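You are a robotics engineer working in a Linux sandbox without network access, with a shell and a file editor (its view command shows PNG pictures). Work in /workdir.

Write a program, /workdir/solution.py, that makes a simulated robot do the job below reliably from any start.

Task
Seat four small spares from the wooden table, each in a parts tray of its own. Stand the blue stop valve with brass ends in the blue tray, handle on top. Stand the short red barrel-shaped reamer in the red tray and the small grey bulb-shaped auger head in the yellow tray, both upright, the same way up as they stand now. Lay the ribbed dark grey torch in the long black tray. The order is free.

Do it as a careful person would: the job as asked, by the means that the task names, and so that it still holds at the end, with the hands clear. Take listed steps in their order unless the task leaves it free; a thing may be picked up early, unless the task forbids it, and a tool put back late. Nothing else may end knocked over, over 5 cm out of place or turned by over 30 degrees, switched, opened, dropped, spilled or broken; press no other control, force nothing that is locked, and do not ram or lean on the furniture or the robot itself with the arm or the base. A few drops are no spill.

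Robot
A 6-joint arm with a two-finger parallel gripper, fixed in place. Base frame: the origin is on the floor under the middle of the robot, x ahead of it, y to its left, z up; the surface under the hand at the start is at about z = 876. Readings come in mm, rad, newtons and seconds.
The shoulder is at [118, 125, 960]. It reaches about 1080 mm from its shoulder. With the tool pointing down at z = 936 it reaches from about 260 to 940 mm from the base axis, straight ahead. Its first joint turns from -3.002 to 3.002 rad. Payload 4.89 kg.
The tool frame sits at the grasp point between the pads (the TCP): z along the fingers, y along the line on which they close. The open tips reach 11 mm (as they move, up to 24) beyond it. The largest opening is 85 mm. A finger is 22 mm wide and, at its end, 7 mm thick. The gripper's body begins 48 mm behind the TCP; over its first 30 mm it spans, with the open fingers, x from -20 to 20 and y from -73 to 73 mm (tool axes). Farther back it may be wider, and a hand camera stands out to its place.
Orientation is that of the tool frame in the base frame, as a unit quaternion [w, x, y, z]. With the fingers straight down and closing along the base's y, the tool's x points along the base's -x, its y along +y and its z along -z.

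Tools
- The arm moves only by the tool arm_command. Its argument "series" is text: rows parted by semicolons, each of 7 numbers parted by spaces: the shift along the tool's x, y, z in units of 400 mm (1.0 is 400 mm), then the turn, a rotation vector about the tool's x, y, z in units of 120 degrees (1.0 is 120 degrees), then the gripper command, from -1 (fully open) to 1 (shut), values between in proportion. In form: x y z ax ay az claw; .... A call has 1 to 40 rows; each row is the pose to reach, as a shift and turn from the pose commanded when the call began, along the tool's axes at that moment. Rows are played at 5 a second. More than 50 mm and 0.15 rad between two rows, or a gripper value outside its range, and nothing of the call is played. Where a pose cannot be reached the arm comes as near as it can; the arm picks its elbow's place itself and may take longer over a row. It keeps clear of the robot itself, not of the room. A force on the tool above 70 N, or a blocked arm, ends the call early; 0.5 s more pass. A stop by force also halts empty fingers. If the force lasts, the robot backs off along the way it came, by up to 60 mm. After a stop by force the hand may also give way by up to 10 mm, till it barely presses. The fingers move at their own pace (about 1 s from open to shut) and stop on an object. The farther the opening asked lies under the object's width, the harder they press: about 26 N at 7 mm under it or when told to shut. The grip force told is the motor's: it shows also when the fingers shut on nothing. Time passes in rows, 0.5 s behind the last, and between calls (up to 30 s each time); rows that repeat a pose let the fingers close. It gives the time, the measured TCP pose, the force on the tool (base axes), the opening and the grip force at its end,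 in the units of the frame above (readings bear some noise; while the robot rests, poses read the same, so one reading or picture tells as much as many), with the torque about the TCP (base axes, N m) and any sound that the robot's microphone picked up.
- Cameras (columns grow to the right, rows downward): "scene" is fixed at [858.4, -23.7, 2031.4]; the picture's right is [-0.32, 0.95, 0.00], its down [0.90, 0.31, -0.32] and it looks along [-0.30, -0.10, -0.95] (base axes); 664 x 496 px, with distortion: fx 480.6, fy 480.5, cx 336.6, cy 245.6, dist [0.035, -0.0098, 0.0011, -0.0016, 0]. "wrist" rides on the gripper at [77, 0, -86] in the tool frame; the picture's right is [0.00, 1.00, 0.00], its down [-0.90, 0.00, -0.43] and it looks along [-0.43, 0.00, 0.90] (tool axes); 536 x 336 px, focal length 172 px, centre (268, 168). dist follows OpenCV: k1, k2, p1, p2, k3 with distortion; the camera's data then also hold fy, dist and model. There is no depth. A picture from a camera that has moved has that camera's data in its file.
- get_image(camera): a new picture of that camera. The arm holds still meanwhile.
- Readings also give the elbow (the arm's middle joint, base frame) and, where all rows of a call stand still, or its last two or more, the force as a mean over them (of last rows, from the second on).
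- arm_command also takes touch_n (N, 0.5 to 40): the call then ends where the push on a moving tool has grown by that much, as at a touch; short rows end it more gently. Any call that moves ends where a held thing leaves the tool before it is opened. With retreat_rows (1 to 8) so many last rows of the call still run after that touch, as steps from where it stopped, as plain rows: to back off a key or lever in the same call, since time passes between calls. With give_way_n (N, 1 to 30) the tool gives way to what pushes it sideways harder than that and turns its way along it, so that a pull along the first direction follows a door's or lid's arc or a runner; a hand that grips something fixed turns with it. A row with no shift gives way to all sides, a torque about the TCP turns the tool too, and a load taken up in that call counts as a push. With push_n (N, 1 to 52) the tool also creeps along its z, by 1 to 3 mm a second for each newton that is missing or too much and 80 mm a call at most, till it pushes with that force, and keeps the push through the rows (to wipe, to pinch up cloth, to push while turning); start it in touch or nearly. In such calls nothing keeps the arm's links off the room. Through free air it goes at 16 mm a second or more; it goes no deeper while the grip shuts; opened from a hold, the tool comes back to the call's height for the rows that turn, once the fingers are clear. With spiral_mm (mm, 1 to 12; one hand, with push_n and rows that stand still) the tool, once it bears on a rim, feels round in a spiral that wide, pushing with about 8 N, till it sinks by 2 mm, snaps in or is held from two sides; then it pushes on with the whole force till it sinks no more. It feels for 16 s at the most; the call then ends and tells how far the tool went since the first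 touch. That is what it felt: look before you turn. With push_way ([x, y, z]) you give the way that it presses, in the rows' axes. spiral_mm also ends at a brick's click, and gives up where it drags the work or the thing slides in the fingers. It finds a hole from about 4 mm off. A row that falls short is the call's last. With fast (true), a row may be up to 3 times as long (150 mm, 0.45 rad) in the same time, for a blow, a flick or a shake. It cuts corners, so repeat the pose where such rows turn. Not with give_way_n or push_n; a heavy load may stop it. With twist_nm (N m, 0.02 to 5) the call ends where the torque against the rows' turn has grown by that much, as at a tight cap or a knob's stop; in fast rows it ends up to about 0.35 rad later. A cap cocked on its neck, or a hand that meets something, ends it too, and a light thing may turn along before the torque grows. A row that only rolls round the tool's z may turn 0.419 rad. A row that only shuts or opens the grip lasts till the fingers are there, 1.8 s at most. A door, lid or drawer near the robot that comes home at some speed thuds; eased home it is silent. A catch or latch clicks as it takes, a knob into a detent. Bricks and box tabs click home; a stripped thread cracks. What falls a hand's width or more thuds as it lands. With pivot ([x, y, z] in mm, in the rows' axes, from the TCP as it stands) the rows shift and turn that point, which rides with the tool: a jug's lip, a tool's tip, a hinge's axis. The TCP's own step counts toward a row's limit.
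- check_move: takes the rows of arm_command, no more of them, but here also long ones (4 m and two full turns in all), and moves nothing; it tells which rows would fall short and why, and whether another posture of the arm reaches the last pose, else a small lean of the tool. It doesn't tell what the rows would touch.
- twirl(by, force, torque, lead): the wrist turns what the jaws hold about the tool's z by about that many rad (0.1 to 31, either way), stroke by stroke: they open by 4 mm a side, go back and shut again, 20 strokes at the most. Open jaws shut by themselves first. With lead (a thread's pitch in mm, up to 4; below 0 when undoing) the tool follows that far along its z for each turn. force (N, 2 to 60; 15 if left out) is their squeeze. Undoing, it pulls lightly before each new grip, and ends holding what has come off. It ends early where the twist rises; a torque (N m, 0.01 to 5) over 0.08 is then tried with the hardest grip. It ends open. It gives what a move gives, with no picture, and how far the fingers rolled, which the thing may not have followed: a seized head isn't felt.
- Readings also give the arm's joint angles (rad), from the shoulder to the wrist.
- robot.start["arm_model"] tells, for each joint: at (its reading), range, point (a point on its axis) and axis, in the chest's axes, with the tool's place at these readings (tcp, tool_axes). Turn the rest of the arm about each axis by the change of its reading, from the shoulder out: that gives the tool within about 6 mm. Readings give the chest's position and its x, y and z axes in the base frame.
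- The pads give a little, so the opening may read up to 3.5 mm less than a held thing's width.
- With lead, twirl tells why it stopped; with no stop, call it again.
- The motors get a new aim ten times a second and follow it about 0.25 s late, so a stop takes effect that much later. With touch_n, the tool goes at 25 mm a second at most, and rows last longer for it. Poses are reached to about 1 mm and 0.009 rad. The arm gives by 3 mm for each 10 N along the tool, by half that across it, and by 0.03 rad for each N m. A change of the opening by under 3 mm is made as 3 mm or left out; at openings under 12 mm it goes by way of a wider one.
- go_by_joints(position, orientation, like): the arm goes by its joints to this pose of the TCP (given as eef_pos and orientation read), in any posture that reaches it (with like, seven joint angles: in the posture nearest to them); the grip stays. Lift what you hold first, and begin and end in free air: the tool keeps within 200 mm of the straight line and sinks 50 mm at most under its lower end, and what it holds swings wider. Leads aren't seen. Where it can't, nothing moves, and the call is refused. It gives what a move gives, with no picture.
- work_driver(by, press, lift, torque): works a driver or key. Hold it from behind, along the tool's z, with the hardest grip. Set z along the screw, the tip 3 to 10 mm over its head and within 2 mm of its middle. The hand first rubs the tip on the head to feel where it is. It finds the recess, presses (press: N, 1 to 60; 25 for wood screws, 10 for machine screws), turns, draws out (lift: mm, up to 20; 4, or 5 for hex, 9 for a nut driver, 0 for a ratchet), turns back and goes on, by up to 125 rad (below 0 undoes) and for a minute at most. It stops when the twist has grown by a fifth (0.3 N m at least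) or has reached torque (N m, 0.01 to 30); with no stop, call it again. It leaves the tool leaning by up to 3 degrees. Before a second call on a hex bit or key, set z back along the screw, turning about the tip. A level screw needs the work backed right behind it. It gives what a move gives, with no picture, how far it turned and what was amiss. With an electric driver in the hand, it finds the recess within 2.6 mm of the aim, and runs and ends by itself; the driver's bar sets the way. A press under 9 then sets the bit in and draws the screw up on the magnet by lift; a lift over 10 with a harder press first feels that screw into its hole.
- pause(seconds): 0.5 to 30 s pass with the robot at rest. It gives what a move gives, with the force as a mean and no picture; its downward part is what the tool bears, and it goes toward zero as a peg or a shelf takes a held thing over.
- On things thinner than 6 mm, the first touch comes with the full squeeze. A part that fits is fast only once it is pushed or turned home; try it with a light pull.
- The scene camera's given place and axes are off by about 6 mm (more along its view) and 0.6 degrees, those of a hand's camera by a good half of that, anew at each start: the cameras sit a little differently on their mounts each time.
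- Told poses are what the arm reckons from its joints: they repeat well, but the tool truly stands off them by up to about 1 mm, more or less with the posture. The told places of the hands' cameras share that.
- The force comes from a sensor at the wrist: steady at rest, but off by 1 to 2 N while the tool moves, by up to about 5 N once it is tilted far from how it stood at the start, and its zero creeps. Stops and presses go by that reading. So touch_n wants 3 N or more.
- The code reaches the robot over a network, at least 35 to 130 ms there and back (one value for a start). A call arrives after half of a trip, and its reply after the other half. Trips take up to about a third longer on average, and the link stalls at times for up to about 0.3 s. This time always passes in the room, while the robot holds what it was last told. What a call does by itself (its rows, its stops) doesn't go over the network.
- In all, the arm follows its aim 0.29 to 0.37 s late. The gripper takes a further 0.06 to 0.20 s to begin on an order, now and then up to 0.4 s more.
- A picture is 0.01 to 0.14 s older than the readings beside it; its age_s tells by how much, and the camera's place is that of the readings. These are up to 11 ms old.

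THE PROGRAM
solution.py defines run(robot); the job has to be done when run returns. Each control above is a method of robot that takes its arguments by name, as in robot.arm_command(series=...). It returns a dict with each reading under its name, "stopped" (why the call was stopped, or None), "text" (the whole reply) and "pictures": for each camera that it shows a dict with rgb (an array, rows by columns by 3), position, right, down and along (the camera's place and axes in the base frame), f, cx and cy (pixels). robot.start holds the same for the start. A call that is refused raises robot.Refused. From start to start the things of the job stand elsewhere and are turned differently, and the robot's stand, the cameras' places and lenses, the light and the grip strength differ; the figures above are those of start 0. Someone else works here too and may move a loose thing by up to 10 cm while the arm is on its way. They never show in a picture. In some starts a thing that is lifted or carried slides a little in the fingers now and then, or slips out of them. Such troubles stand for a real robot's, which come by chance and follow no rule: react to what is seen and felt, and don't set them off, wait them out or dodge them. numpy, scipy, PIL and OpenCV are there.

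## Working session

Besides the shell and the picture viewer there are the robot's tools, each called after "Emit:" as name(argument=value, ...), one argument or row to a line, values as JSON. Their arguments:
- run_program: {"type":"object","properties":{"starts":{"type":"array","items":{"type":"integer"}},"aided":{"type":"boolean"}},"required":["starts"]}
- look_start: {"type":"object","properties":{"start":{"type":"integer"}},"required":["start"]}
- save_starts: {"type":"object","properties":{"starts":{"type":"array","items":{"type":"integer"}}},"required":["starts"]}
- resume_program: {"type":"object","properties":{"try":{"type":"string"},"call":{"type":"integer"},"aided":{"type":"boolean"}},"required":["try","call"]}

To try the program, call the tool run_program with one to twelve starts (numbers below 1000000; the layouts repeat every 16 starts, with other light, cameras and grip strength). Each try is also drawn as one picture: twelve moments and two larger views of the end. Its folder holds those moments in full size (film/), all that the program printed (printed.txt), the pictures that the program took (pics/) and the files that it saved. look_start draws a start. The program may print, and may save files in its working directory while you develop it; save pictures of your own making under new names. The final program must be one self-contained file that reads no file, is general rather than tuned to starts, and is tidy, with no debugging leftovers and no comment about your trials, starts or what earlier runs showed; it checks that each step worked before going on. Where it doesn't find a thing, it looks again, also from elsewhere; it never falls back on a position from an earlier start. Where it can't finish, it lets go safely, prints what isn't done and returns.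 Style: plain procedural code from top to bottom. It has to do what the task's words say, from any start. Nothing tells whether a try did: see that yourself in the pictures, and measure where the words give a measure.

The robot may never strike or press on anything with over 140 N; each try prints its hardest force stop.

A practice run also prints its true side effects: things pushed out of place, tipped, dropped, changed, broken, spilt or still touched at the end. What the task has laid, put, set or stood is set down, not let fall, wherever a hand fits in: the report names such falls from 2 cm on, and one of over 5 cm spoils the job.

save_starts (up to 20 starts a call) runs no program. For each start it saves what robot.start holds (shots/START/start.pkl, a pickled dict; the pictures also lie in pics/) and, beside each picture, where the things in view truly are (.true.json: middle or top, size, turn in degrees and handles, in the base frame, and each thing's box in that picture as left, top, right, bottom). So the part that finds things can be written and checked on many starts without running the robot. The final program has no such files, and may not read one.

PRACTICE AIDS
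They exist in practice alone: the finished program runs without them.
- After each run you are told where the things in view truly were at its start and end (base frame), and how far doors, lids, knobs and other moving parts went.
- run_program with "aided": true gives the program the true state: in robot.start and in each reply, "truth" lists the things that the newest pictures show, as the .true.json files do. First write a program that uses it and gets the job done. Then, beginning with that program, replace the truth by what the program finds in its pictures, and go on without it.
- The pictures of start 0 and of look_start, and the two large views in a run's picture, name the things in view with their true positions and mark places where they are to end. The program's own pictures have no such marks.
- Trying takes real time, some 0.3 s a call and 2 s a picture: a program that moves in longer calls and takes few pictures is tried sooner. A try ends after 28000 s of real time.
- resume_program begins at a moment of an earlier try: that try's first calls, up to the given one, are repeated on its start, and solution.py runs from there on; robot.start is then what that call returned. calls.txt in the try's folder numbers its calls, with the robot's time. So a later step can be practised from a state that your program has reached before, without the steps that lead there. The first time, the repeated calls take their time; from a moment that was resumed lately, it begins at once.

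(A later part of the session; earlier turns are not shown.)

```bash
cd /workdir && ls . dev && cat build.sh && cat dev/p1_head.py && cat dev/wrap.py
```

```text
.:
__pycache__
build.sh
dev
dev_v1
pics
runs
shots
solution.py
start0
tab.py

dev:
cases8.pkl
core0.py
final.py
held.py
kin.py
lib.py
models.py
o.png
p1_head.py
p2_see.py
p3_plan.py
p4_act.py
t1.py
t10.py
t2.py
t3.py
t4.py
t5.py
t6.py
t7.py
t8.py
t9.py
true.pkl
v.py
vis0.py
wrap.py
x_drop.py
#!/bin/bash
cd /workdir; cat dev/p1_head.py dev/p2_see.py dev/p3_plan.py dev/p4_act.py > dev/final.py
if [ "$1" = final ]; then cp dev/final.py solution.py; else cat dev/final.py dev/wrap.py $1 > solution.py; fi
python3 -m py_compile solution.py && wc -l solution.py
"""Seat a stop valve, a reamer, an auger head and a torch, each in its own parts tray.

Parts and trays are found by fitting shape models to the pictures. Pairs of hand-camera pictures
give a height map, and grips, set-downs and paths are planned clear of it. Units: mm, rad, N.
"""
import itertools
from types import SimpleNamespace

import cv2
import numpy as np
from scipy.optimize import minimize
from scipy.spatial import cKDTree
from scipy.spatial.transform import Rotation

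TABLE = 876.0
UP = np.array([0.0, 0.0, 1.0])
DEG = np.pi / 180
FULL_TURN = 2 * np.pi


# ---------------------------------------------------------------- geometry

def turn(axis, angle):
    """Rotation matrices about the x (0), y (1) or z (2) axis, for one angle or an array of them."""
    angle = np.asarray(angle, float)
    vectors = angle.reshape(-1, 1) * np.eye(3)[axis]
    return Rotation.from_rotvec(vectors).as_matrix().reshape(angle.shape + (3, 3))


def wrap(angle):
    return (angle + np.pi) % FULL_TURN - np.pi


def grid(*axes):
    """Every combination of the given values, one to a row."""
    return np.stack(np.meshgrid(*axes, indexing="ij"), -1).reshape(-1, len(axes)).astype(float)


def ring(axis, level, radius, count=16):
    angles = np.arange(count) * FULL_TURN / count
    return np.roll(np.c_[np.full(count, level), radius * np.cos(angles), radius * np.sin(angles)], axis, 1)


def turned(colour, axis, *profile):
    """Convex pieces of a round body; the profile lists (place along the axis, radius)."""
    rings = [ring(axis, level, radius) for level, radius in profile]
    return [(colour, np.vstack(pair)) for pair in zip(rings, rings[1:])]


def block(colour, *spans):
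    return [(colour, grid(*spans))]


# ---------------------------------------------------------------- the things of the job

def rest(axes, period, seek, grips=(), grain=None, paint=None, then=0):
    """A way of resting: the thing's axes, and the period of its look in yaw (0 if it is round).

    seek: the colour, radius and height of a spot by which it is noticed.
    grips: each a point, the axis to close along (None for any level line), the width there, and
    the heights over the floor that the fingertips may take.
    grain: a colour that shows stripes, and the axis across them.
    paint: colours that look different in this rest. then: the rest to bring it into next.
    """
    grips = [SimpleNamespace(point=np.array(point, float), closing=closing, width=width, tips=tips)
             for point, closing, width, tips in grips]
    return SimpleNamespace(axes=axes, period=period, seek=seek, grips=grips, grain=grain, paint=paint or {}, then=then)


def tray(colour, half_x, half_y, height, front, floor, wall):
    """An open box that stands on its origin, with the wall on its -x side `front` high."""
    xs, ys = (-half_x, half_x), (-half_y, half_y)
    pieces = (block(colour, xs, ys, (0, floor))
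              + block(colour, xs, (-half_y, wall - half_y), (0, height))
              + block(colour, xs, (half_y - wall, half_y), (0, height))
              + block(colour, (half_x - wall, half_x), ys, (0, height))
              + block(colour, (-half_x, wall - half_x), ys, (0, front)))
    return SimpleNamespace(pieces=pieces, rests=[rest(np.eye(3), FULL_TURN, (colour, 0.6 * half_y, 45))], size=half_y,
                           sure=0.48, inner=np.array([half_x, half_y]) - wall, wall=wall, height=height, floor=floor)


TRAYS = {
    "blue tray": tray("blue", 100.5, 100.5, 100, 42, 4, 6.5),
    "red tray": tray("red", 100.5, 100.5, 100, 42, 4, 6.5),
    "yellow tray": tray("yellow", 100.5, 100.5, 100, 42, 4, 6.5),
    "black tray": tray("black", 109, 159, 84, 84, 36, 11),
}

# The first rest of each part is the one that it has to end in; the others are those after a fall.
# sure: the fit from which on it counts as found. blends_in: it has much the colour of its tray.
PARTS = {
    "auger head": SimpleNamespace(
        tray="yellow tray", size=30, sure=0.47, blends_in=False,
        pieces=turned("smooth", 2, (-26, 14.3), (-2, 19.5), (26, 7.2), (42, 5.5)) + turned("steel", 2, (42, 5.9), (42.1, 5.9)),
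        rests=[rest(np.eye(3), 0, ("steel", 6, 68), [((0, 0, -2), None, 39, (3, 8))]),
               rest(turn(1, 108 * DEG), FULL_TURN, ("pale", 13, 22), [((0, 0, -2), 1, 39, (2, 6))],
                    paint={"smooth": "pale", "steel": "pale"})]),
    "valve": SimpleNamespace(
        tray="blue tray", size=50, sure=0.4, blends_in=True,
        pieces=(turned("brass", 0, (-45, 22), (-28, 22)) + turned("brass", 0, (28, 22), (45, 22))
                + turned("navy", 0, (-28, 19), (0, 19), (28, 19)) + turned("navy", 2, (10, 14), (34, 14))
                + turned("brass", 2, (34, 7), (42, 7)) + turned("navy", 2, (42, 13), (55, 11))
                + block("navy", (-25, 25), (-6, 6), (55, 70))),
        rests=[rest(np.eye(3), np.pi, ("navy", 14, 45), [((0, 0, 30), 1, 28, (39,)), ((0, 0, 60), 0, 50, (62,))]),
               rest(turn(0, 45 * DEG), FULL_TURN, ("navy", 14, 40), [((0, 0, 62), 0, 50, (45, 52))]),
               rest(turn(0, 97 * DEG), FULL_TURN, ("navy", 14, 25), [((0, 0, 62), 0, 50, (2,))]),
               rest(turn(1, 111 * DEG), FULL_TURN, ("brass", 16, 88), [((0, 0, 32), 1, 28, (20,))]),
               rest(turn(1, 90 * DEG), FULL_TURN, ("brass", 16, 88), [((0, 0, 32), 1, 28, (30,))])]),
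    "reamer": SimpleNamespace(
        tray="red tray", size=30, sure=0.57, blends_in=True,
        pieces=(turned("red", 2, (-25, 22), (-19, 25.5), (19, 25.5), (25, 23))
                + turned("grey", 2, (25, 19.5), (25.1, 19.5))),
        rests=[rest(np.eye(3), 0, ("red", 22, 35), [((0, 0, 2), None, 50, (5, 15, 24))]),
               rest(turn(1, 90 * DEG), FULL_TURN, ("red", 22, 30), [((0, 0, 0), 1, 51, (3, 10)), ((0, 0, 0), 2, 50, (6, 14))],
                    grain=("red", 1)),
               rest(turn(1, 180 * DEG), 0, ("red", 22, 35), [((0, 0, 0), None, 50, (5, 15))], then=1)]),
    "torch": SimpleNamespace(
        tray="black tray", size=55, sure=0.45, blends_in=True,
        pieces=(turned("matt", 0, (25, 20), (55, 20)) + turned("matt", 0, (1, 15.5), (25, 15.5))
                + turned("ribs", 0, (-50, 16.5), (1, 16.5)) + turned("matt", 0, (-55, 15), (-50, 15))),
        rests=[rest(turn(1, -3.5 * DEG), FULL_TURN, ("dark", 14, 25), [((4, 0, 0), 1, 32, (2, 6))], grain=("ribs", 0))]),
}
MODELS = {**TRAYS, **PARTS}


def corners(name):
    return np.vstack([points for _, points in MODELS[name].pieces])


def placed(name, state, x, y, yaw, floor):
    """A thing that rests on the given floor; `at` and `axes` take its model into the base frame."""
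    axes = turn(2, yaw) @ MODELS[name].rests[state].axes
    at = np.array([x, y, floor - (corners(name) @ axes[2]).min()])
    return SimpleNamespace(name=name, state=state, yaw=yaw, floor=floor, at=at, axes=axes, score=0.0)


def outline(thing):
    return corners(thing.name) @ thing.axes.T + thing.at




# ---- dev wrapper
import pickle as _pk, sys as _sys, time as _tm
_TN={'torch':'inspection torch','valve':'blue stop valve','reamer':'hand reamer','auger head':'auger head','blue tray':'25 mm weld cap bin','red tray':'25 mm weld bend bin','yellow tray':'15 mm brass cap bin','black tray':'black accessory tray'}
_L=open('log.txt','w');_D=[];_T={};_W=[None];_N=[0]
np.set_printoptions(precision=1,suppress=True,linewidth=250)
def _log(*a): print(*a,file=_L,flush=True)
_print=print
def print(*a,**k):
    _print(*a,**k)
    if 'file' not in k:_print('PRINT',*a,file=_L,flush=True)
def _fmt(x):
    if isinstance(x,list): return '['+' | '.join(_fmt(y) for y in x[:4])+']'
    if isinstance(x,SimpleNamespace):
        if hasattr(x,'score'):
            t=_T.get(_TN[x.name]);e=(x.at[:2]-t.get('centre',t.get('top'))[:2]) if t else ''
            return f'{x.name} s{x.state} {x.score:.2f} at {x.at} yaw {np.degrees(x.yaw):.0f} err {e}'
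        if hasattr(x,'pose') and hasattr(x,'space'): return f'pose {x.pose[:3]} {np.degrees(x.pose[3:])} space {x.space:.1f} lift {x.lift:.0f}'
        if hasattr(x,'at') and hasattr(x,'axes') and hasattr(x,'width'): return f'held {x.name} {x.at} {np.degrees(attitude(x.axes.T))}'
        return '.'
    return str(x)
def _trace(n):
    if n not in globals(): return
    f=globals()[n]
    def g(*a,**k):
        r=f(*a,**k);_log('  >',n,*[x for x in a if isinstance(x,str)],_fmt(r));return r
    globals()[n]=g
for _n in('leads','search_','inspect','finger_offset','plan_look_','plan_stopover','update_trays'):_trace(_n)
_pu=pick_up
def pick_up(w,part,plan): _log('  > grip',_fmt(plan),'open',plan.opening,'rights',plan.rights);return _pu(w,part,plan)
_sd=set_down
def set_down(w,plan,c): _log('  > set',_fmt(plan),'state',plan.part.state,c);return _sd(w,plan,c)
_search=search
def search(*a,**k):
    r=_search(*a,**k)
    if _sys._getframe(1).f_code.co_name!='leads':_log('  > search',_fmt(r))
    return r
_refine=refine
def refine(*a,**k):
    r=_refine(*a,**k)
    if _sys._getframe(1).f_code.co_name not in('search','<genexpr>'):_log('  > refine',_fmt(r))
    return r
_tr=take_reading
def take_reading(w,r): _W[0]=w;_tr(w,r)
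def _who():
    f=_sys._getframe(2);o=[]
    while f and f.f_code.co_name!='run':
        if f.f_code.co_name not in('g','play','<genexpr>','<listcomp>'):o.append(f.f_code.co_name)
        f=f.f_back
    return '<'.join(o[:4])
class _R:
    def __init__(s,r): s.r=r;s.start=r.start;s.Refused=r.Refused
    def __getattr__(s,n):
        def g(**k):
            r=getattr(s.r,n)(**k);_N[0]+=1
            for t in r.get('truth') or []:
                if 'centre' in t or t['name'] not in _T or 'top' in _T[t['name']]:_T[t['name']]=t
            if n=='get_image':
                w=_W[0];p=dict(r['pictures'][k['camera']]);who=_who()
                _D.append(dict(n=_N[0],who=who,cam=k['camera'],pic=p,truth=r.get('truth'),pose=w.pose.copy(),axes=w.axes.copy(),width=w.reply['width'],mount=w.mount.copy(),held=w.held and dict(vars(w.held)),things={a:dict(vars(b)) for a,b in w.things.items()}))
                tr=[f"{a}:{t['centre']} y{t['yaw']:.0f} t{t['tilt']}" for t in r.get('truth') or [] for a in PARTS if _TN[a]==t['name'] and np.hypot(*(np.array(t['centre'][:2])-w.pose[:2]))<(250 if k['camera']=='wrist' else 9e9)]
                _log(_N[0],'IMG',k['camera'],who,*tr)
            elif 'eef_pos' in r:
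                _log(_N[0],n[:3],_who(),f"t{r['time']}",r['eef_pos'],'w',r['width'],'g',r['grip_force'],'F',r['ft_force'],'q',r['joint angles'][3],r['joint angles'][6],(r['stopped'] or '')[:60],*[l[:60] for l in r['text'].split('\n') if not l.startswith(('stopped','joints allow','time','eef','orient','ft_','torque:','width','grip_f','joint','elbow','chest'))])
            return r
        return g
_run=run
def run(robot):
    for t in robot.start.get('truth') or []:_T[t['name']]=t
    try:_run(_R(robot))
    finally:
        for d in _D:d['pic']['rgb']=cv2.imencode('.png',d['pic']['rgb'])[1]
        _pk.dump(dict(D=_D,heights=_W[0].heights,start={k:v for k,v in robot.start.items() if k!='pictures'}),open('data.pkl','wb'))
        _log('cpu',_tm.process_time())
```

```bash
cd /workdir && cat dev/p2_see.py
```

```text
# ---------------------------------------------------------------- pictures

def make_view(picture, mount=np.zeros(3)):
    """A picture as a pinhole view; `mount` corrects the camera's place along its own axes."""
    lens = np.array([[picture["f"], 0, picture["cx"] - 0.5],
                     [0, picture.get("fy", picture["f"]), picture["cy"] - 0.5], [0, 0, 1]])
    rgb = np.ascontiguousarray(picture["rgb"])
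    if picture.get("dist") is not None:
        rgb = cv2.undistort(rgb, lens, np.array(picture["dist"], float))
    axes = np.array([picture["right"], picture["down"], picture["along"]], float)
    return SimpleNamespace(rgb=rgb, lens=lens, axes=axes, at=np.array(picture["position"]) + mount @ axes,
                           maps=feature_maps(rgb))


def over(value, level, softness):
    return 0.5 + 0.5 * np.tanh((value - level) / softness)


def blurred(image, sigma):
    return cv2.GaussianBlur(image, (0, 0), sigma)


def usual(image, steps):
    """The median over each pixel's wider surroundings, to so many steps for a unit."""
    return cv2.medianBlur(np.uint8(np.clip(image * steps, 0, 255)), 71) / steps


def slope_maps(kind, dx, dy, total):
    """The direction of the slopes as the cosine and sine of twice its angle, weighed against the `total` of their energy."""
    xx, xy, yy = (np.atleast_3d(product).mean(2) for product in (dx * dx, dx * dy, dy * dy))
    energy = total(xx + yy)
    return {kind + " cos": (xx - yy) / energy, kind + " sin": 2 * xy / energy}


def feature_maps(rgb):
    """Per pixel: how well each colour fits, the direction of edges and of stripes, and whether the pixel counts."""
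    log = np.log(rgb.astype(np.float32) + 8)
    red, light, blue = np.moveaxis(blurred(log, 0.6), 2, 0)
    red, blue = red - light, blue - light
    tint = np.hypot(red - 0.03, blue - 0.03)
    ground = usual(tint, 80)
    rough = np.sqrt(blurred((light - blurred(light, 1.2)) ** 2, 1.0))
    mean = blurred(light, 2.0)
    maps = {
        "red": over(red, 0.55, 0.15) * over(blue, -0.7, 0.2),
        "blue": over(-red, 0.35, 0.15) * over(blue, 0.2, 0.1),
        "navy": over(blue, 0.5, 0.1) * over(-red, 0.2, 0.15),
        "yellow": over(-blue, 0.9, 0.2),
        "brass": over(-blue, 0.48, 0.12) * over(0.6, red, 0.1),
        "black": over(4.45, light, 0.15) * over(0.3, tint, 0.08),
        "matt": over(4.45, light, 0.15) * over(0.3, tint, 0.08) * over(usual(light, 40) - light, 0.2, 0.12),
        "dark": over(4.6, mean, 0.15) * over(blue, -0.16, 0.06) * over(0.3, tint, 0.08),
        "ribs": over(0.3, tint, 0.08) * over(blue, -0.18, 0.06) * over(mean, 3.75, 0.15) * over(5.0, mean, 0.15),
        "grey": over(0.3, tint, 0.1) * over(blue, -0.14, 0.06),
        "steel": over(0.17, tint, 0.06) * over(light, 4.6, 0.25) * over(light - blurred(light, 7), 0.05, 0.08),
        "pale": over(0.6 * ground, tint, 0.04 + 0.15 * ground) * over(light, 4.0, 0.2) * over(0.05, rough, 0.02),
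        "smooth": over(0.014, rough, 0.008) * over(light, 3.6, 0.3),
        "seen": rgb.max(2) > 0,
    }
    dx, dy = (cv2.Sobel(blurred(log, 0.8), cv2.CV_32F, 1 - k, k) / 8 for k in (0, 1))
    dx, dy = (d + 2 * (d - d.mean(2, keepdims=True)) for d in (dx, dy))
    maps |= slope_maps("edge", dx, dy, lambda e: (cv2.dilate(e, np.ones((3, 3))) + cv2.dilate(e, np.ones((5, 5)))) / 2 + 0.03 ** 2)
    fine = log[..., 0] - blurred(log[..., 0], 1.2)
    dx, dy = (cv2.Scharr(fine, cv2.CV_32F, 1 - k, k) / 32 for k in (0, 1))
    least = np.where(maps["red"] > 0.5, 0.004, 0.02)
    maps |= slope_maps("grain", dx, dy, lambda e: blurred(e, 2.5) + least ** 2)
    for key in ("grain cos", "grain sin"):
        maps[key] = blurred(np.clip(maps[key], -1.5, 1.5), 1.5)
    return {key: np.float32(value) for key, value in maps.items()}


def blanked(view, clear):
    return SimpleNamespace(**{**vars(view), "maps": {key: image * clear for key, image in view.maps.items()}})


def project(view, points):
    pixels = (points - view.at) @ (view.lens @ view.axes).T
    return pixels[..., :2] / np.maximum(pixels[..., 2:], 1)


def back_project(view, pixels, depth):
    rays = np.c_[pixels, np.ones(len(pixels))] @ np.linalg.inv(view.lens).T
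    return view.at + (rays * depth[:, None]) @ view.axes


def sample(image, pixels):
    """The image's values at a two-dimensional array of pixel positions; 0 outside of it."""
    return cv2.remap(image, np.float32(pixels), None, cv2.INTER_LINEAR)


def fill_hull(image, pixels, value):
    cv2.fillConvexPoly(image, cv2.convexHull(np.int32(np.clip(pixels, -2e4, 2e4) * 16)), value, shift=4)


def finger_offset(views, at, axes, opening):
    """The error of the hand camera's place, from where the fingertips stand in its pictures."""
    view = views[0]
    image = blurred(np.float32(np.sqrt(np.median([v.rgb.mean(2) for v in views], axis=0))), 0.7)
    half, steps = opening / 2 - 0.4, np.linspace(0.15, 0.85, 10)[:, None]
    points, normals = [], []
    for side in (-1, 1):
        tip = np.array([[9.3, half + 7, -1], [9.3, half + 7, 9], [9.3, half, 9], [-9.3, half, 9], [-9.3, half, -16]])
        tip = (tip * [1, side, 1]) @ axes.T + at
        for a, b in zip(tip, tip[1:]):
            du, dv = project(view, b) - project(view, a)
            points.append(a + steps * (b - a))
            normals.append(np.tile(side * np.array([-dv, du]) / np.hypot(du, dv), (len(steps), 1)))
    points, normals = np.array(points), np.array(normals)

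    def cost(shift):
        pixels = project(view, points - shift @ view.axes)
        return np.mean(sample(image, pixels - normals) - sample(image, pixels + normals)) + 0.004 * shift @ shift

    first = min(grid(range(-9, 10), range(-9, 10), (-4, 0, 4)), key=cost)
    best = minimize(cost, first, method="Nelder-Mead", options={"initial_simplex": first + 0.7 * np.eye(4, 3)})
    return best.x if best.fun < -1 else np.zeros(3)


def stereo_points(left, right):
    """Points on the surfaces that two views, taken side by side, both show."""
    if (right.at - left.at) @ left.axes[0] < 0:
        left, right = right, left
    base = np.linalg.norm(right.at - left.at)
    across = (right.at - left.at) / base
    down = np.cross(left.axes[2], across)
    down /= np.linalg.norm(down)
    reach = 16 * int(np.ceil(left.lens[0, 0] * base / 90 / 16))
    lens = left.lens + [[0, 0, reach], [0, 0, 0], [0, 0, 0]]
    common = SimpleNamespace(at=left.at, lens=lens, axes=np.array([across, down, np.cross(across, down)]))
    rows, columns = left.rgb.shape[0], left.rgb.shape[1] + reach

    def rectified(view, image):
        return cv2.warpPerspective(image, lens @ common.axes @ view.axes.T @ np.linalg.inv(view.lens), (columns, rows))

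    a, b = rectified(left, left.rgb), rectified(right, right.rgb)
    matcher = cv2.StereoSGBM_create(0, reach, 5, P1=400, P2=2400, disp12MaxDiff=1, preFilterCap=31, uniquenessRatio=15,
                                    speckleWindowSize=80, speckleRange=1, mode=cv2.STEREO_SGBM_MODE_HH)
    shift = matcher.compute(a, b) / 16
    pixels = np.dstack(np.meshgrid(np.arange(columns), np.arange(rows))).astype(float)
    partners = pixels - shift[..., None] * [1, 0]
    slope_a, slope_b = (cv2.Sobel(np.float32(image.mean(2)), cv2.CV_32F, 1, 0) / 8 for image in (a, sample(b, partners)))
    ab, aa, bb = (cv2.blur(product, (7, 7)) for product in (slope_a * slope_b, slope_a ** 2, slope_b ** 2))
    good = ((shift > 4) & (ab > 0.7 * np.sqrt((aa + 0.3) * (bb + 0.3))) & (rectified(left, left.maps["seen"]) > 0.99)
            & (sample(rectified(right, right.maps["seen"]), partners) > 0.99))
    depth = lens[0, 0] * base / shift[good]
    points = back_project(common, pixels[good], depth)
    spacing = cKDTree(points).query(points, k=[13])[0][:, 0]
    return points[(spacing < 3.5 * depth / lens[0, 0]) & (np.linalg.norm(points - left.at, axis=1) < 620)]


# ---------------------------------------------------------------- finding things

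def contour(view, points, spacing):
    """Points along the silhouette of a convex piece, with the step in the picture from each to the next."""
    hull = points[cv2.convexHull(np.float32(project(view, points)), returnPoints=False)[:, 0]]
    hull = np.vstack([hull, hull[0]])
    run = np.r_[0, np.cumsum(np.linalg.norm(np.diff(hull, axis=0), axis=1))]
    marks = np.arange(spacing / 2, run[-1], spacing)
    behind, ahead = (np.stack([np.interp(marks + side, run, axis) for axis in hull.T], 1) for side in (-0.2, 0.2))
    return behind, project(view, ahead) - project(view, behind)


def probes(thing, view):
    """What the view should show of the thing: a list of (map name, points in space, weights)."""
    model, size = MODELS[thing.name], 160
    how = model.rests[thing.state]
    pieces = [(how.paint.get(colour, colour), points @ thing.axes.T + thing.at) for colour, points in model.pieces]
    pieces.sort(key=lambda piece: -np.linalg.norm(piece[1].mean(0) - view.at))
    extent = np.clip(project(view, outline(thing)), -100, 750)
    scale = 0.8 * size / max(np.ptp(extent, axis=0).max(), 1)
    low = extent.min(0) - 0.1 * size / scale
    index = np.zeros((size, size), np.uint8)
    for k, (_, points) in enumerate(pieces):
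        fill_hull(index, (project(view, points) - low) * scale, k + 1)
    depths = np.array([0] + [(points.mean(0) - view.at) @ view.axes[2] for _, points in pieces])
    masks = {colour: np.float32([False] + [c == colour for c, _ in pieces])[index] for colour, _ in pieces}
    cores = {colour: np.argwhere(cv2.erode(mask, np.ones((5, 5)))) for colour, mask in masks.items()}
    shares = {colour: len(core) ** 0.15 for colour, core in cores.items() if len(core) > 10}
    found = []
    for colour, share in shares.items():
        share /= sum(shares.values())
        row, column = cores[colour][np.linspace(0, len(cores[colour]) - 1, 37).astype(int)].T
        core = back_project(view, np.c_[column, row] / scale + low, depths[index[row, column]])
        found.append((colour, core, np.full(37, 0.3 * share / 37)))
        if how.grain and how.grain[0] == colour:
            du, dv = project(view, thing.at + thing.axes[:, how.grain[1]]) - project(view, thing.at)
            found += slopes("grain", core, np.arctan2(dv, du), np.full(37, 0.5 * share / 37))
        edge, steps = map(np.vstack, zip(*(contour(view, points, model.size / 11) for c, points in pieces if c == colour)))
        lengths = np.linalg.norm(steps, axis=1) + 1e-9
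        pixels, normals = project(view, edge), steps[:, ::-1] * [1, -1] / lengths[:, None]
        inside, outside = (sample(masks[colour], ((pixels - low) * scale + side * normals)[None])[0] for side in (-2, 3))
        keep = (inside > 0.5) & (outside < 0.5)
        if keep.any():
            edge, pixels, normals, weights = edge[keep], pixels[keep], normals[keep], share * lengths[keep] / lengths[keep].sum()
            found += [("seen", edge, weights)] + slopes("edge", edge, np.arctan2(normals[:, 1], normals[:, 0]), 0.6 * weights)
            for offset, worth in ((-1.5, 0.2), (1.5, -0.25)):
                found.append((colour, back_project(view, pixels + offset * normals, (edge - view.at) @ view.axes[2]), worth * weights))
    return found


def slopes(kind, points, angles, weights):
    """Probes for edges whose brightness changes along the given directions in the picture."""
    return [(kind + " cos", points, weights * np.cos(2 * angles)), (kind + " sin", points, weights * np.sin(2 * angles))]


def match(thing, views, shifts):
    """How well the thing, moved by each of the shifts, fits the views: near 0 not at all, near 1 fully."""
    fit, seen = np.zeros(len(shifts)), np.zeros(len(shifts))
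    for view in views:
        for key, points, weights in probes(thing, view):
            total = seen if key == "seen" else fit
            total += sample(view.maps[key], project(view, points + shifts[:, None])) @ weights
    return fit / np.maximum(seen, 0.75 * len(views))


def fit(thing, views, span, step, turns, boxes=()):
    """The best pose within `span` of the thing's place and at the given changes of yaw, clear of the boxes' walls."""
    offsets = np.arange(-round(span / step), round(span / step) + 1) * step
    best = placed(thing.name, thing.state, *thing.at[:2], thing.yaw, thing.floor)
    for change in turns if MODELS[thing.name].rests[thing.state].period else [0]:
        trial = placed(thing.name, thing.state, *thing.at[:2], thing.yaw + change, thing.floor)
        shifts = grid(offsets, offsets, [0])
        for box in boxes:
            beyond = beyond_walls(box, outline(trial)[::3] + shifts[:, None])
            within = beyond_walls(box, thing.at) < 2
            shifts = shifts[beyond.max(1) < 7 if within else beyond.min(1) > TRAYS[box.name].wall - 7]
        scores = match(trial, views, shifts) if len(shifts) else [0]
        if max(scores) > best.score:
            best = placed(thing.name, thing.state, *(thing.at + shifts[np.argmax(scores)])[:2], trial.yaw, thing.floor)
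            best.score = max(scores)
    return best


def refine(thing, views):
    step, swing = (1.5, 4 * DEG) if thing.name in PARTS else (2.5, 2.5 * DEG)
    thing = fit(thing, views, 6 * step, step, np.arange(-3, 4) * swing)
    return fit(thing, views, step, step / 3, np.arange(-2, 3) * swing / 3)


def best_views(views, point):
    """The two views that show the point best: sharply, from above, and not behind the hand."""
    def worth(view):
        ray = point - view.at
        patch = project(view, point + grid((-25, 0, 25), (-25, 0, 25), [0]))[None]
        return sample(view.maps["seen"], patch).mean() ** 2 * view.lens[0, 0] * ray[2] ** 2 / np.linalg.norm(ray) ** 3

    return [view for view in sorted(views, key=worth, reverse=True)[:2] if worth(view) > 0.03]


def seeds(seek, views, middle, radius, floor, count):
    """The places within the radius where the views show a spot of the colour and size sought."""
    colour, spot, height = seek
    cell = max(2.0, spot / 6)
    offsets = np.arange(-radius - 3 * spot, radius + 3 * spot, cell)
    points = (grid(offsets, offsets, [0]) + [*middle[:2], floor + height]).reshape(len(offsets), -1, 3)
    total, seen = 0, 0
    for view in views:
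        pixels = project(view, points)
        steep = ((view.at[2] - points[..., 2]) / np.linalg.norm(points - view.at, axis=2)) ** 4
        total = total + steep * sample(view.maps[colour], pixels)
        seen = seen + steep * sample(view.maps["seen"], pixels)
    plan = np.float32(total / (seen + 0.05))
    spots = blurred(plan, 0.6 * spot / cell) - blurred(plan, 1.8 * spot / cell)
    side = 2 * int(1.5 * spot / cell) + 1
    peaks = (spots == cv2.dilate(spots, np.ones((side, side)))) & (spots > 0.02)
    peaks &= np.linalg.norm(points[..., :2] - middle[:2], axis=2) < radius
    return points[peaks][np.argsort(-spots[peaks])[:count]]


def beyond_walls(box, points):
    """How far the points lie outside of the tray's inner space; negative within it."""
    return (abs((points - box.at) @ box.axes)[..., :2] - TRAYS[box.name].inner).max(-1)


def holder(things, point):
    """The tray that the point lies in or over, if any."""
    return next((name for name in TRAYS if name in things and beyond_walls(things[name], point) < 2), None)


def floor_at(things, point):
    name = holder(things, point)
    return TABLE + (TRAYS[name].floor if name else 0)


def without_rims(view, things):
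    """The view with the rims of the trays blanked out, as their lines can pass for ribs."""
    rows, columns = view.rgb.shape[:2]
    rays = back_project(view, grid(range(rows), range(columns))[:, ::-1], np.ones(rows * columns)) - view.at
    clear = np.ones(len(rays), bool)
    for box in (things[name] for name in TRAYS if name in things):
        camera, directions = (view.at - box.at) @ box.axes, rays @ box.axes
        for _, wall in TRAYS[box.name].pieces[1:]:
            (left, near, _), (right, far, top) = wall.min(0) - [5, 5, 0], wall.max(0) + [5, 5, 0]
            x, y = (camera[k] + directions[:, k] * (top - camera[2]) / directions[:, 2] for k in (0, 1))
            clear &= (x < left) | (x > right) | (y < near) | (y > far)
    return blanked(view, clear.reshape(rows, columns))


def search(name, views, things, middle, radius, count, states=(0,)):
    """Poses of the thing near the middle that fit the views, the best first. A part's own tray is searched all over."""
    model, found = MODELS[name], []
    for state in states:
        how = model.rests[state]
        starts = [(seed, 0.7 * model.size) for seed in seeds(how.seek, views, middle, radius, floor_at(things, middle), count)]
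        own = things.get(model.tray) if name in PARTS and model.blends_in else None
        if own and radius < 250 and beyond_walls(own, middle) < 40:
            starts.append((own.at + 30 * UP, TRAYS[own.name].inner.max()))
        rough = []
        for seed, span in starts:
            boxes = [things[key] for key in TRAYS if key in things and beyond_walls(things[key], seed) < 150]
            chosen = best_views(views, seed)
            for yaw in np.arange(0, how.period or 1, np.pi) if chosen else ():
                thing = placed(name, state, *seed[:2], yaw, floor_at(things, seed))
                rough.append((fit(thing, chosen, span, model.size / 12, np.arange(12) * 15 * DEG, boxes), chosen))
        found += [refine(*item) for item in sorted(rough, key=lambda item: -item[0].score)[:3] if item[0].score > 0.25]
    return sorted(found, key=lambda thing: -thing.score)
```

```bash
cd /workdir && cat dev/p3_plan.py
```

```text
# ---------------------------------------------------------------- the arm and the hand

CAMERA = np.array([77.0, 0.0, -86.0])
FULL_OPENING = 85.0
GRIP_MARGIN = 20.0
TIGHT_MARGIN = 9.0


def tool_axes(pose):
    """A pose is (x, y, z, yaw, pitch, roll). Pitch leans the fingers towards the yaw; roll tips the closing line."""
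    pose = np.asarray(pose)
    return turn(2, pose[..., 3]) @ turn(0, pose[..., 5]) @ turn(1, -pose[..., 4]) @ np.diag([-1.0, 1.0, -1.0])


def attitude(axes):
    """Yaw, pitch and roll of the given tool axes."""
    yaw = np.arctan2(-axes[..., 0, 1], axes[..., 1, 1])
    return np.stack([yaw, np.arctan2(-axes[..., 2, 0], -axes[..., 2, 2]), np.arcsin(np.clip(axes[..., 2, 1], -1, 1))], -1)


def carried(poses, points):
    """Points given in the tool's axes, in the base frame at each pose."""
    return points @ np.swapaxes(tool_axes(poses), -1, -2) + poses[..., None, :3]


def arm_sizes(start):
    """The link lengths of the arm, from its model."""
    model = start["arm_model"]
    points, axes = np.array(model["point"]), np.array(model["axis"])
    tcp, along = np.array(model["tcp"]), np.array(model["tool_axes"])[:, 2]
    hand = (tcp - points[5]) @ along
    wrist = tcp - hand * along

    def across(a, b):
        return np.linalg.norm(np.cross(b - a, axes[1]))

    return SimpleNamespace(shoulder=points[0] + start["chest position"], hand=hand, side=(wrist - points[0]) @ axes[1],
                           upper=across(points[1], points[3]), fore=across(points[3], points[4]),
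                           link=across(points[4], wrist), roll_limit=model["range"][6][1] - 0.12)


def posture(arm, poses):
    """For each pose: whether the arm reaches it with ease, and the middles of its wrist joints."""
    axes = tool_axes(poses)
    wrist = poses[:, :3] - arm.hand * axes[..., 2] - arm.shoulder
    radius = np.maximum(np.hypot(wrist[:, 0], wrist[:, 1]), arm.side + 1)
    swing = np.arctan2(wrist[:, 1], wrist[:, 0]) - np.arcsin(arm.side / radius)
    normal = np.c_[-np.sin(swing), np.cos(swing), 0 * swing]
    link = np.cross(axes[..., 2], normal)
    link /= np.linalg.norm(link, axis=1, keepdims=True) + 1e-9
    second = wrist - arm.link * link
    first = second - arm.side * normal
    elbow = np.arccos(np.clip(((first ** 2).sum(1) - arm.upper ** 2 - arm.fore ** 2) / (2 * arm.upper * arm.fore), -1, 1))
    roll = np.arctan2((np.cross(-link, axes[..., 0]) * axes[..., 2]).sum(1), -(link * axes[..., 0]).sum(1))
    roll = swing - poses[:, 3] + wrap(roll - swing + poses[:, 3])
    easy = ((elbow > 0.35) & (elbow < 2.6) & (abs(roll) < arm.roll_limit) & (radius > 290)
            & (np.hypot(poses[:, 0], poses[:, 1]) > 290) & (abs((axes[..., 2] * normal).sum(1)) < 0.9))
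    return easy, np.stack([wrist, second, first], 1) + arm.shoulder


def tip_reach(opening):
    """How far the fingertips stand beyond the TCP at this opening."""
    return np.sqrt(57.2 ** 2 - (opening / 2 - 5.4) ** 2) - 32.5


def hand_blocks(opening):
    """The fingers, their links and the palm as boxes in the tool's axes."""
    half, tip = opening / 2, tip_reach(opening)
    finger = [((-11, 11), (half, half + 8), (tip - 14, tip)),
              ((-11, 11), (half, half + 17), (tip - 40, tip - 16)),
              ((-18, 18), (half, half + 31), (tip - 62, tip - 44)),
              ((-20, 20), (0, max(half + 31, 66)), (-90, -50))]
    return finger + [(x, (-y[1], -y[0]), z) for x, y, z in finger]


def hand_points(opening):
    """Points on the outside of the hand, its camera and the last link, in the tool's axes."""
    points = []
    for spans in hand_blocks(opening) + [((42, 95), (-24, 24), (-112, -72))]:
        box = grid(*(np.linspace(low, high, int((high - low) / 12) + 2) for low, high in spans))
        points.append(box[(box[:, 2] == spans[2][1]) | np.isin(box[:, 0], spans[0]) & (box[:, 2] == spans[2][0])])
    return np.vstack(points + [ring(2, level, 43 if level > -140 else 48, 20) for level in range(-72, -260, -24)])


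# ---------------------------------------------------------------- the height map

MAP_CORNER = np.array([50.0, -1150.0])
MAP_SHAPE = (430, 650)
CELL = 3.0
BARE = -1000.0
MARGINS = np.array([0.0, 3, 6, 9, 12, 18, 24])
JOINT_RADIUS = 63


def cells(points):
    index = np.clip(np.rint((points[..., :2] - MAP_CORNER) / CELL), 0, np.array(MAP_SHAPE) - 1).astype(int)
    return index[..., 0], index[..., 1]


def widened(image, radius):
    side = 2 * int(round(radius / CELL)) + 1
    return cv2.dilate(image, cv2.getStructuringElement(cv2.MORPH_ELLIPSE, (side, side)))


def relief(thing):
    """The thing's own height map."""
    image = np.full(MAP_SHAPE, BARE, np.float32)
    pieces = [points @ thing.axes.T + thing.at for _, points in MODELS[thing.name].pieces]
    for points in sorted(pieces, key=lambda piece: piece[:, 2].max()):
        fill_hull(image, ((points[:, :2] - MAP_CORNER) / CELL)[:, ::-1], float(points[:, 2].max()))
    return image


def map_points(world, points):
    """Enter new surface points; they replace what was known there, but for tall things, which may overhang."""
    seen = np.full(MAP_SHAPE, BARE, np.float32)
    np.maximum.at(seen, cells(points), np.float32(points[:, 2]))
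    seen = np.where(seen > BARE, seen, cv2.erode(cv2.dilate(seen, np.ones((3, 3))), np.ones((3, 3))))
    keep = (seen == BARE) | (world.heights > np.maximum(seen, TABLE + 115))
    world.heights = np.where(keep, world.heights, seen)


def forget(heights, thing):
    """Take the thing's own surface out of a height map."""
    top = outline(thing)[:, 2].max()
    heights[(widened(relief(thing), 12) > BARE) & (heights < top + 15)] = BARE


def obstacles(world, without=None):
    """Heights of all that stands on the table, widened by each of the margins and by a joint's radius."""
    for thing in world.things.values():
        forget(world.heights, thing)
    heights = np.where(world.heights > TABLE + 9, world.heights, np.float32(BARE))
    for thing in world.things.values():
        if thing.name != without:
            own = relief(thing)
            if thing.name in TRAYS:
                own[own < TABLE + TRAYS[thing.name].floor + 1] = BARE
                own[own > BARE] = TABLE + TRAYS[thing.name].height
            heights = np.maximum(heights, own)
    return np.stack([widened(heights, radius) for radius in (*MARGINS, JOINT_RADIUS)], -1)


def room(world, maps, poses, points, floor=TABLE):
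    """The free space round the tool's points at each pose, up to 24; negative in a clash or out of reach."""
    easy, joints = posture(world.arm, poses)
    result = np.full(len(poses), -1000.0)
    for chunk in np.array_split(np.flatnonzero(easy), 1 + easy.sum() // 300) if easy.any() else ():
        where = carried(poses[chunk], points)
        gaps = np.maximum(MARGINS, where[..., 2:] - maps[cells(where)][..., :-1]).min(-1)
        over_floor = np.where(points[:, 2] > -30, 24, where[..., 2] - floor).min(1)
        under = np.maximum(maps[cells(joints[chunk])][..., -1], TABLE)
        over_joints = (joints[chunk, :, 2] - JOINT_RADIUS - under).min(1)
        result[chunk] = np.minimum(gaps.min(1) - 0.3 * (gaps <= 0).sum(1), np.minimum(over_floor, over_joints))
    return result


# ---------------------------------------------------------------- planning

def bearing(point):
    return np.arctan2(point[1], point[0])


def raised(poses, height):
    return poses + np.multiply.outer(height, [0, 0, 1, 0, 0, 0])


def sidestep(poses, distance):
    return poses + np.concatenate([tool_axes(poses)[..., 1] * distance, 0 * poses[..., :3]], -1)


def crowding(space):
    return np.maximum(18 - space, 0) ** 2 / 10


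def plan_look(world, point, distance, lowest, side):
    """A pose from which the hand's camera, off in the direction `side`, sees the point clear of the fingers."""
    options = grid(bearing(point) + np.arange(-180, 151, 15) * DEG, np.array([-34, -26, -18, -10, 0, 12]) * DEG, [0], (1, 1.15, 1.3))
    poses = np.c_[np.zeros((len(options), 3)), options[:, :3]]
    axes = tool_axes(poses)
    rays = axes @ [-np.sin(10 * DEG), 0, np.cos(10 * DEG)]
    poses[:, :3] = point - rays * distance * options[:, 3:] - axes @ CAMERA
    maps, hand = obstacles(world), hand_points(FULL_OPENING)
    space = np.min([room(world, maps, sidestep(poses, step), hand) for step in (-32, 32)], axis=0)
    cost = (2 * (24 - space) + 50 * np.linalg.norm(rays + side / np.linalg.norm(side), axis=1) + 60 * options[:, 3]
            + 2 * abs(poses[:, 3] - world.pose[3]) + np.maximum(lowest - poses[:, 2], 0))
    return poses[cost.argmin()] if space[cost.argmin()] > 10 else None


def axes_in_hand(part, poses):
    """The part's axes in those of the tool, once the pads have squared it up."""
    how = PARTS[part.name].rests[part.state]
    axes = part.axes if how.period else turn(2, poses[..., 3]) @ how.axes
    return np.swapaxes(tool_axes(poses * [1, 1, 1, 1, 1, 0]), -1, -2) @ axes


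def grip_poses(part, grip):
    """The poses from which the grip can be taken, and for each how much shallower it is than at best."""
    middle = part.at + part.axes @ grip.point
    yaws, rolls = bearing(middle) + np.arange(-180, 180, 10) * DEG, [0]
    if grip.closing is not None:
        line = part.axes[:, grip.closing]
        yaws = np.arctan2(-line[0], line[1]) + np.arange(-2, 3) * np.pi
        rolls = np.arange(-12, 13, 4) * DEG
    pitches = np.arange(-70, 56, 5) if part.state else np.arange(-35, 26, 5)
    yaw, pitch, roll, tip = grid(yaws, pitches * DEG, rolls, grip.tips).T
    poses = np.c_[np.tile(middle, (len(yaw), 1)), yaw, pitch, roll]
    tip = tip + 11 * abs(np.sin(pitch)) + (grip.width / 2 + 8) * abs(np.sin(roll))
    headroom = middle[2] - part.floor - tip
    depth = np.clip(headroom / np.cos(pitch), 8 if part.state else -4, 24)
    poses[:, :3] += tool_axes(poses)[..., 2] * (depth - tip_reach(grip.width))[:, None]
    poses[:, 2] += np.maximum(depth * np.cos(pitch) - headroom, 0)
    return poses, tip - grip.tips[0]


def plan_grip(world, maps, part):
    """The best grip on the part, or None. For a fallen part, grips by which it can be righted come first."""
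    rests, plans = PARTS[part.name].rests, []
    how = rests[part.state]
    for (rank, grip), margin in itertools.product(enumerate(how.grips), (GRIP_MARGIN, TIGHT_MARGIN)):
        poses, shallow = grip_poses(part, grip)
        lift = max(outline(part)[:, 2].max() - part.floor - grip.tips[0] + 14, 45)
        space = room(world, maps, poses, hand_points(grip.width + margin), part.floor)
        space[~posture(world.arm, raised(poses, lift))[0]] = -1000
        _, pitch, roll = attitude(rests[how.then].axes @ np.swapaxes(axes_in_hand(part, poses), -1, -2)).T
        rights = (pitch > -66 * DEG) & (pitch < 48 * DEG) & (abs(roll) < 5 * DEG) & (space > 3)
        lean = np.where(pitch > 0, 14, 6) * pitch ** 2 + 6 * poses[:, 4] ** 2
        cost = (crowding(space) + 0.5 * shallow + 20 * abs(poses[:, 5]) + 0.7 * abs(poses[:, 3] - world.pose[3])
                + np.where(rights, lean, 40 + 20 * abs(poses[:, 4])) + 8 * rank + GRIP_MARGIN - margin)
        k = cost.argmin()
        plans.append(SimpleNamespace(pose=poses[k], lift=lift, grip=grip, opening=grip.width + margin, rights=rights[k],
                                     space=space[k], cost=cost[k]))
    return min((plan for plan in plans if plan.space > -4), key=lambda plan: plan.cost, default=None)


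def load_points(held):
    return corners(held.name)[::2] @ held.axes.T + held.at


def plan_set_down(world, maps, spots, state, floor):
    """Ways of setting the held part down in the given rest at one of the spots (x, y, cost), the best first."""
    held = world.held
    _, pitch, roll = attitude(PARTS[held.name].rests[state].axes @ held.axes.T)
    standing = placed(held.name, state, 0, 0, 0, floor)
    lift = outline(standing)[:, 2].max() - floor + 20
    points, plans = np.vstack([hand_points(held.width + GRIP_MARGIN), load_points(held)]), []
    for yaw in bearing(spots[0]) + np.arange(-180, 180, 15) * DEG:
        poses = np.c_[spots[:, :2], np.tile([standing.at[2], yaw, pitch, roll], (len(spots), 1))]
        poses[:, :3] -= tool_axes(poses[0]) @ held.at
        space = room(world, maps, poses, points, floor)
        space[~posture(world.arm, raised(poses, 125))[0]] = -1000
        cost = crowding(space) + spots[:, 2] + 0.7 * abs(yaw - world.pose[3])
        k = cost.argmin()
        axes = tool_axes(poses[k]) @ held.axes @ standing.axes.T
        part = placed(held.name, state, *spots[k, :2], bearing(axes[:, 0]), floor)
        plans.append(SimpleNamespace(pose=poses[k], lift=lift, part=part, space=space[k], cost=cost[k]))
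    return sorted((plan for plan in plans if plan.space > 5), key=lambda plan: plan.cost)


def tray_spots(box):
    offsets = grid(np.arange(-40, 41, 10), np.arange(-40, 41, 10), [0])
    return np.c_[(offsets @ box.axes.T + box.at)[:, :2], 0.12 * np.linalg.norm(offsets, axis=1)]


def table_spots(world, maps):
    """Places where the table was seen to be bare, with a cost that grows near other things and far from the hand."""
    bare = cv2.blur(np.float32(abs(world.heights - TABLE) < 7), (41, 41))
    clearance = CELL * cv2.distanceTransform(np.uint8(maps[..., 0] < TABLE + 15), cv2.DIST_L2, 5)
    spots = grid(range(420, 800, 25), range(-700, 500, 25))
    spots = spots[(bare[cells(spots)] > 0.25) & (clearance[cells(spots)] > 55) & (np.linalg.norm(spots, axis=1) < 800)]
    cost = 0.03 * np.linalg.norm(spots - world.pose[:2], axis=1) - 0.25 * np.minimum(clearance[cells(spots)], 120)
    return np.c_[spots, cost][np.argsort(cost)[:70]]


def plan_stopover(world, maps):
    """Where to set the held part down on the table: righted if it can be, else so that the next grip can right it."""
    held, spots = world.held, table_spots(world, maps)
    if not len(spots):
        return None
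    plans = plan_set_down(world, maps, spots, PARTS[held.name].rests[held.state].then, TABLE)
    if plans:
        return plans[0]
    plans = plan_set_down(world, maps, spots, held.state, TABLE)
    grips = [plan_grip(world, maps, plan.part) for plan in plans]
    costs = [plan.cost + (grip.cost if grip else 200) for plan, grip in zip(plans, grips)]
    return plans[np.argmin(costs)] if plans else None


def path_rows(corners_of_path, step):
    """Poses along straight legs, easing in and out of each leg."""
    rows = []
    for a, b in zip(corners_of_path, corners_of_path[1:]):
        length = max(np.linalg.norm(b[:3] - a[:3]) / step, abs(b[3:] - a[3:]).sum() / 0.14)
        if length > 0.01:
            share = np.linspace(0, 1, int(1.3 * length) + 3)[1:, None]
            rows.extend(a + (b - a) * (0.4 * share + 0.6 * share ** 2 * (3 - 2 * share)))
    return np.array(rows or corners_of_path[-1:])


def plan_path(world, goal):
    """The corners of a clear way to the goal: straight if it can be, else higher up and nearer to the base."""
    maps, start = np.maximum(obstacles(world), TABLE), world.pose
    points = hand_points(max(world.opening, world.reply["width"]))
    if world.held:
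        load = load_points(world.held)
        points = np.vstack([points, load, load - world.held.sag * UP @ world.axes])
    best, best_cost = [start, goal], np.inf
    for height, radius in itertools.product((0, 1010, 1040, 1070, 1110, 1160, 1220), (2000, 900, 820, 740, 660)):
        inner = []
        for end in (start, goal):
            via = end.copy()
            via[:2] *= min(1, radius / np.hypot(*end[:2]))
            via[2] = max(via[2], height)
            inner.append(via)
        path = [start, *inner, goal]
        rows = path_rows(path, 15)
        nearness = np.min([np.linalg.norm((rows - end) * [1, 1, 1, 100, 100, 100], axis=1) for end in (start, goal)], axis=0)
        lack = np.minimum(3 + nearness / 3, 24) - room(world, maps, rows, points)
        cost = 60 * max(lack[nearness > 8].max(initial=0), 0) + np.linalg.norm(np.diff(path, axis=0)[:, :3], axis=1).sum()
        if cost < best_cost:
            best, best_cost = path, cost
    return best
```

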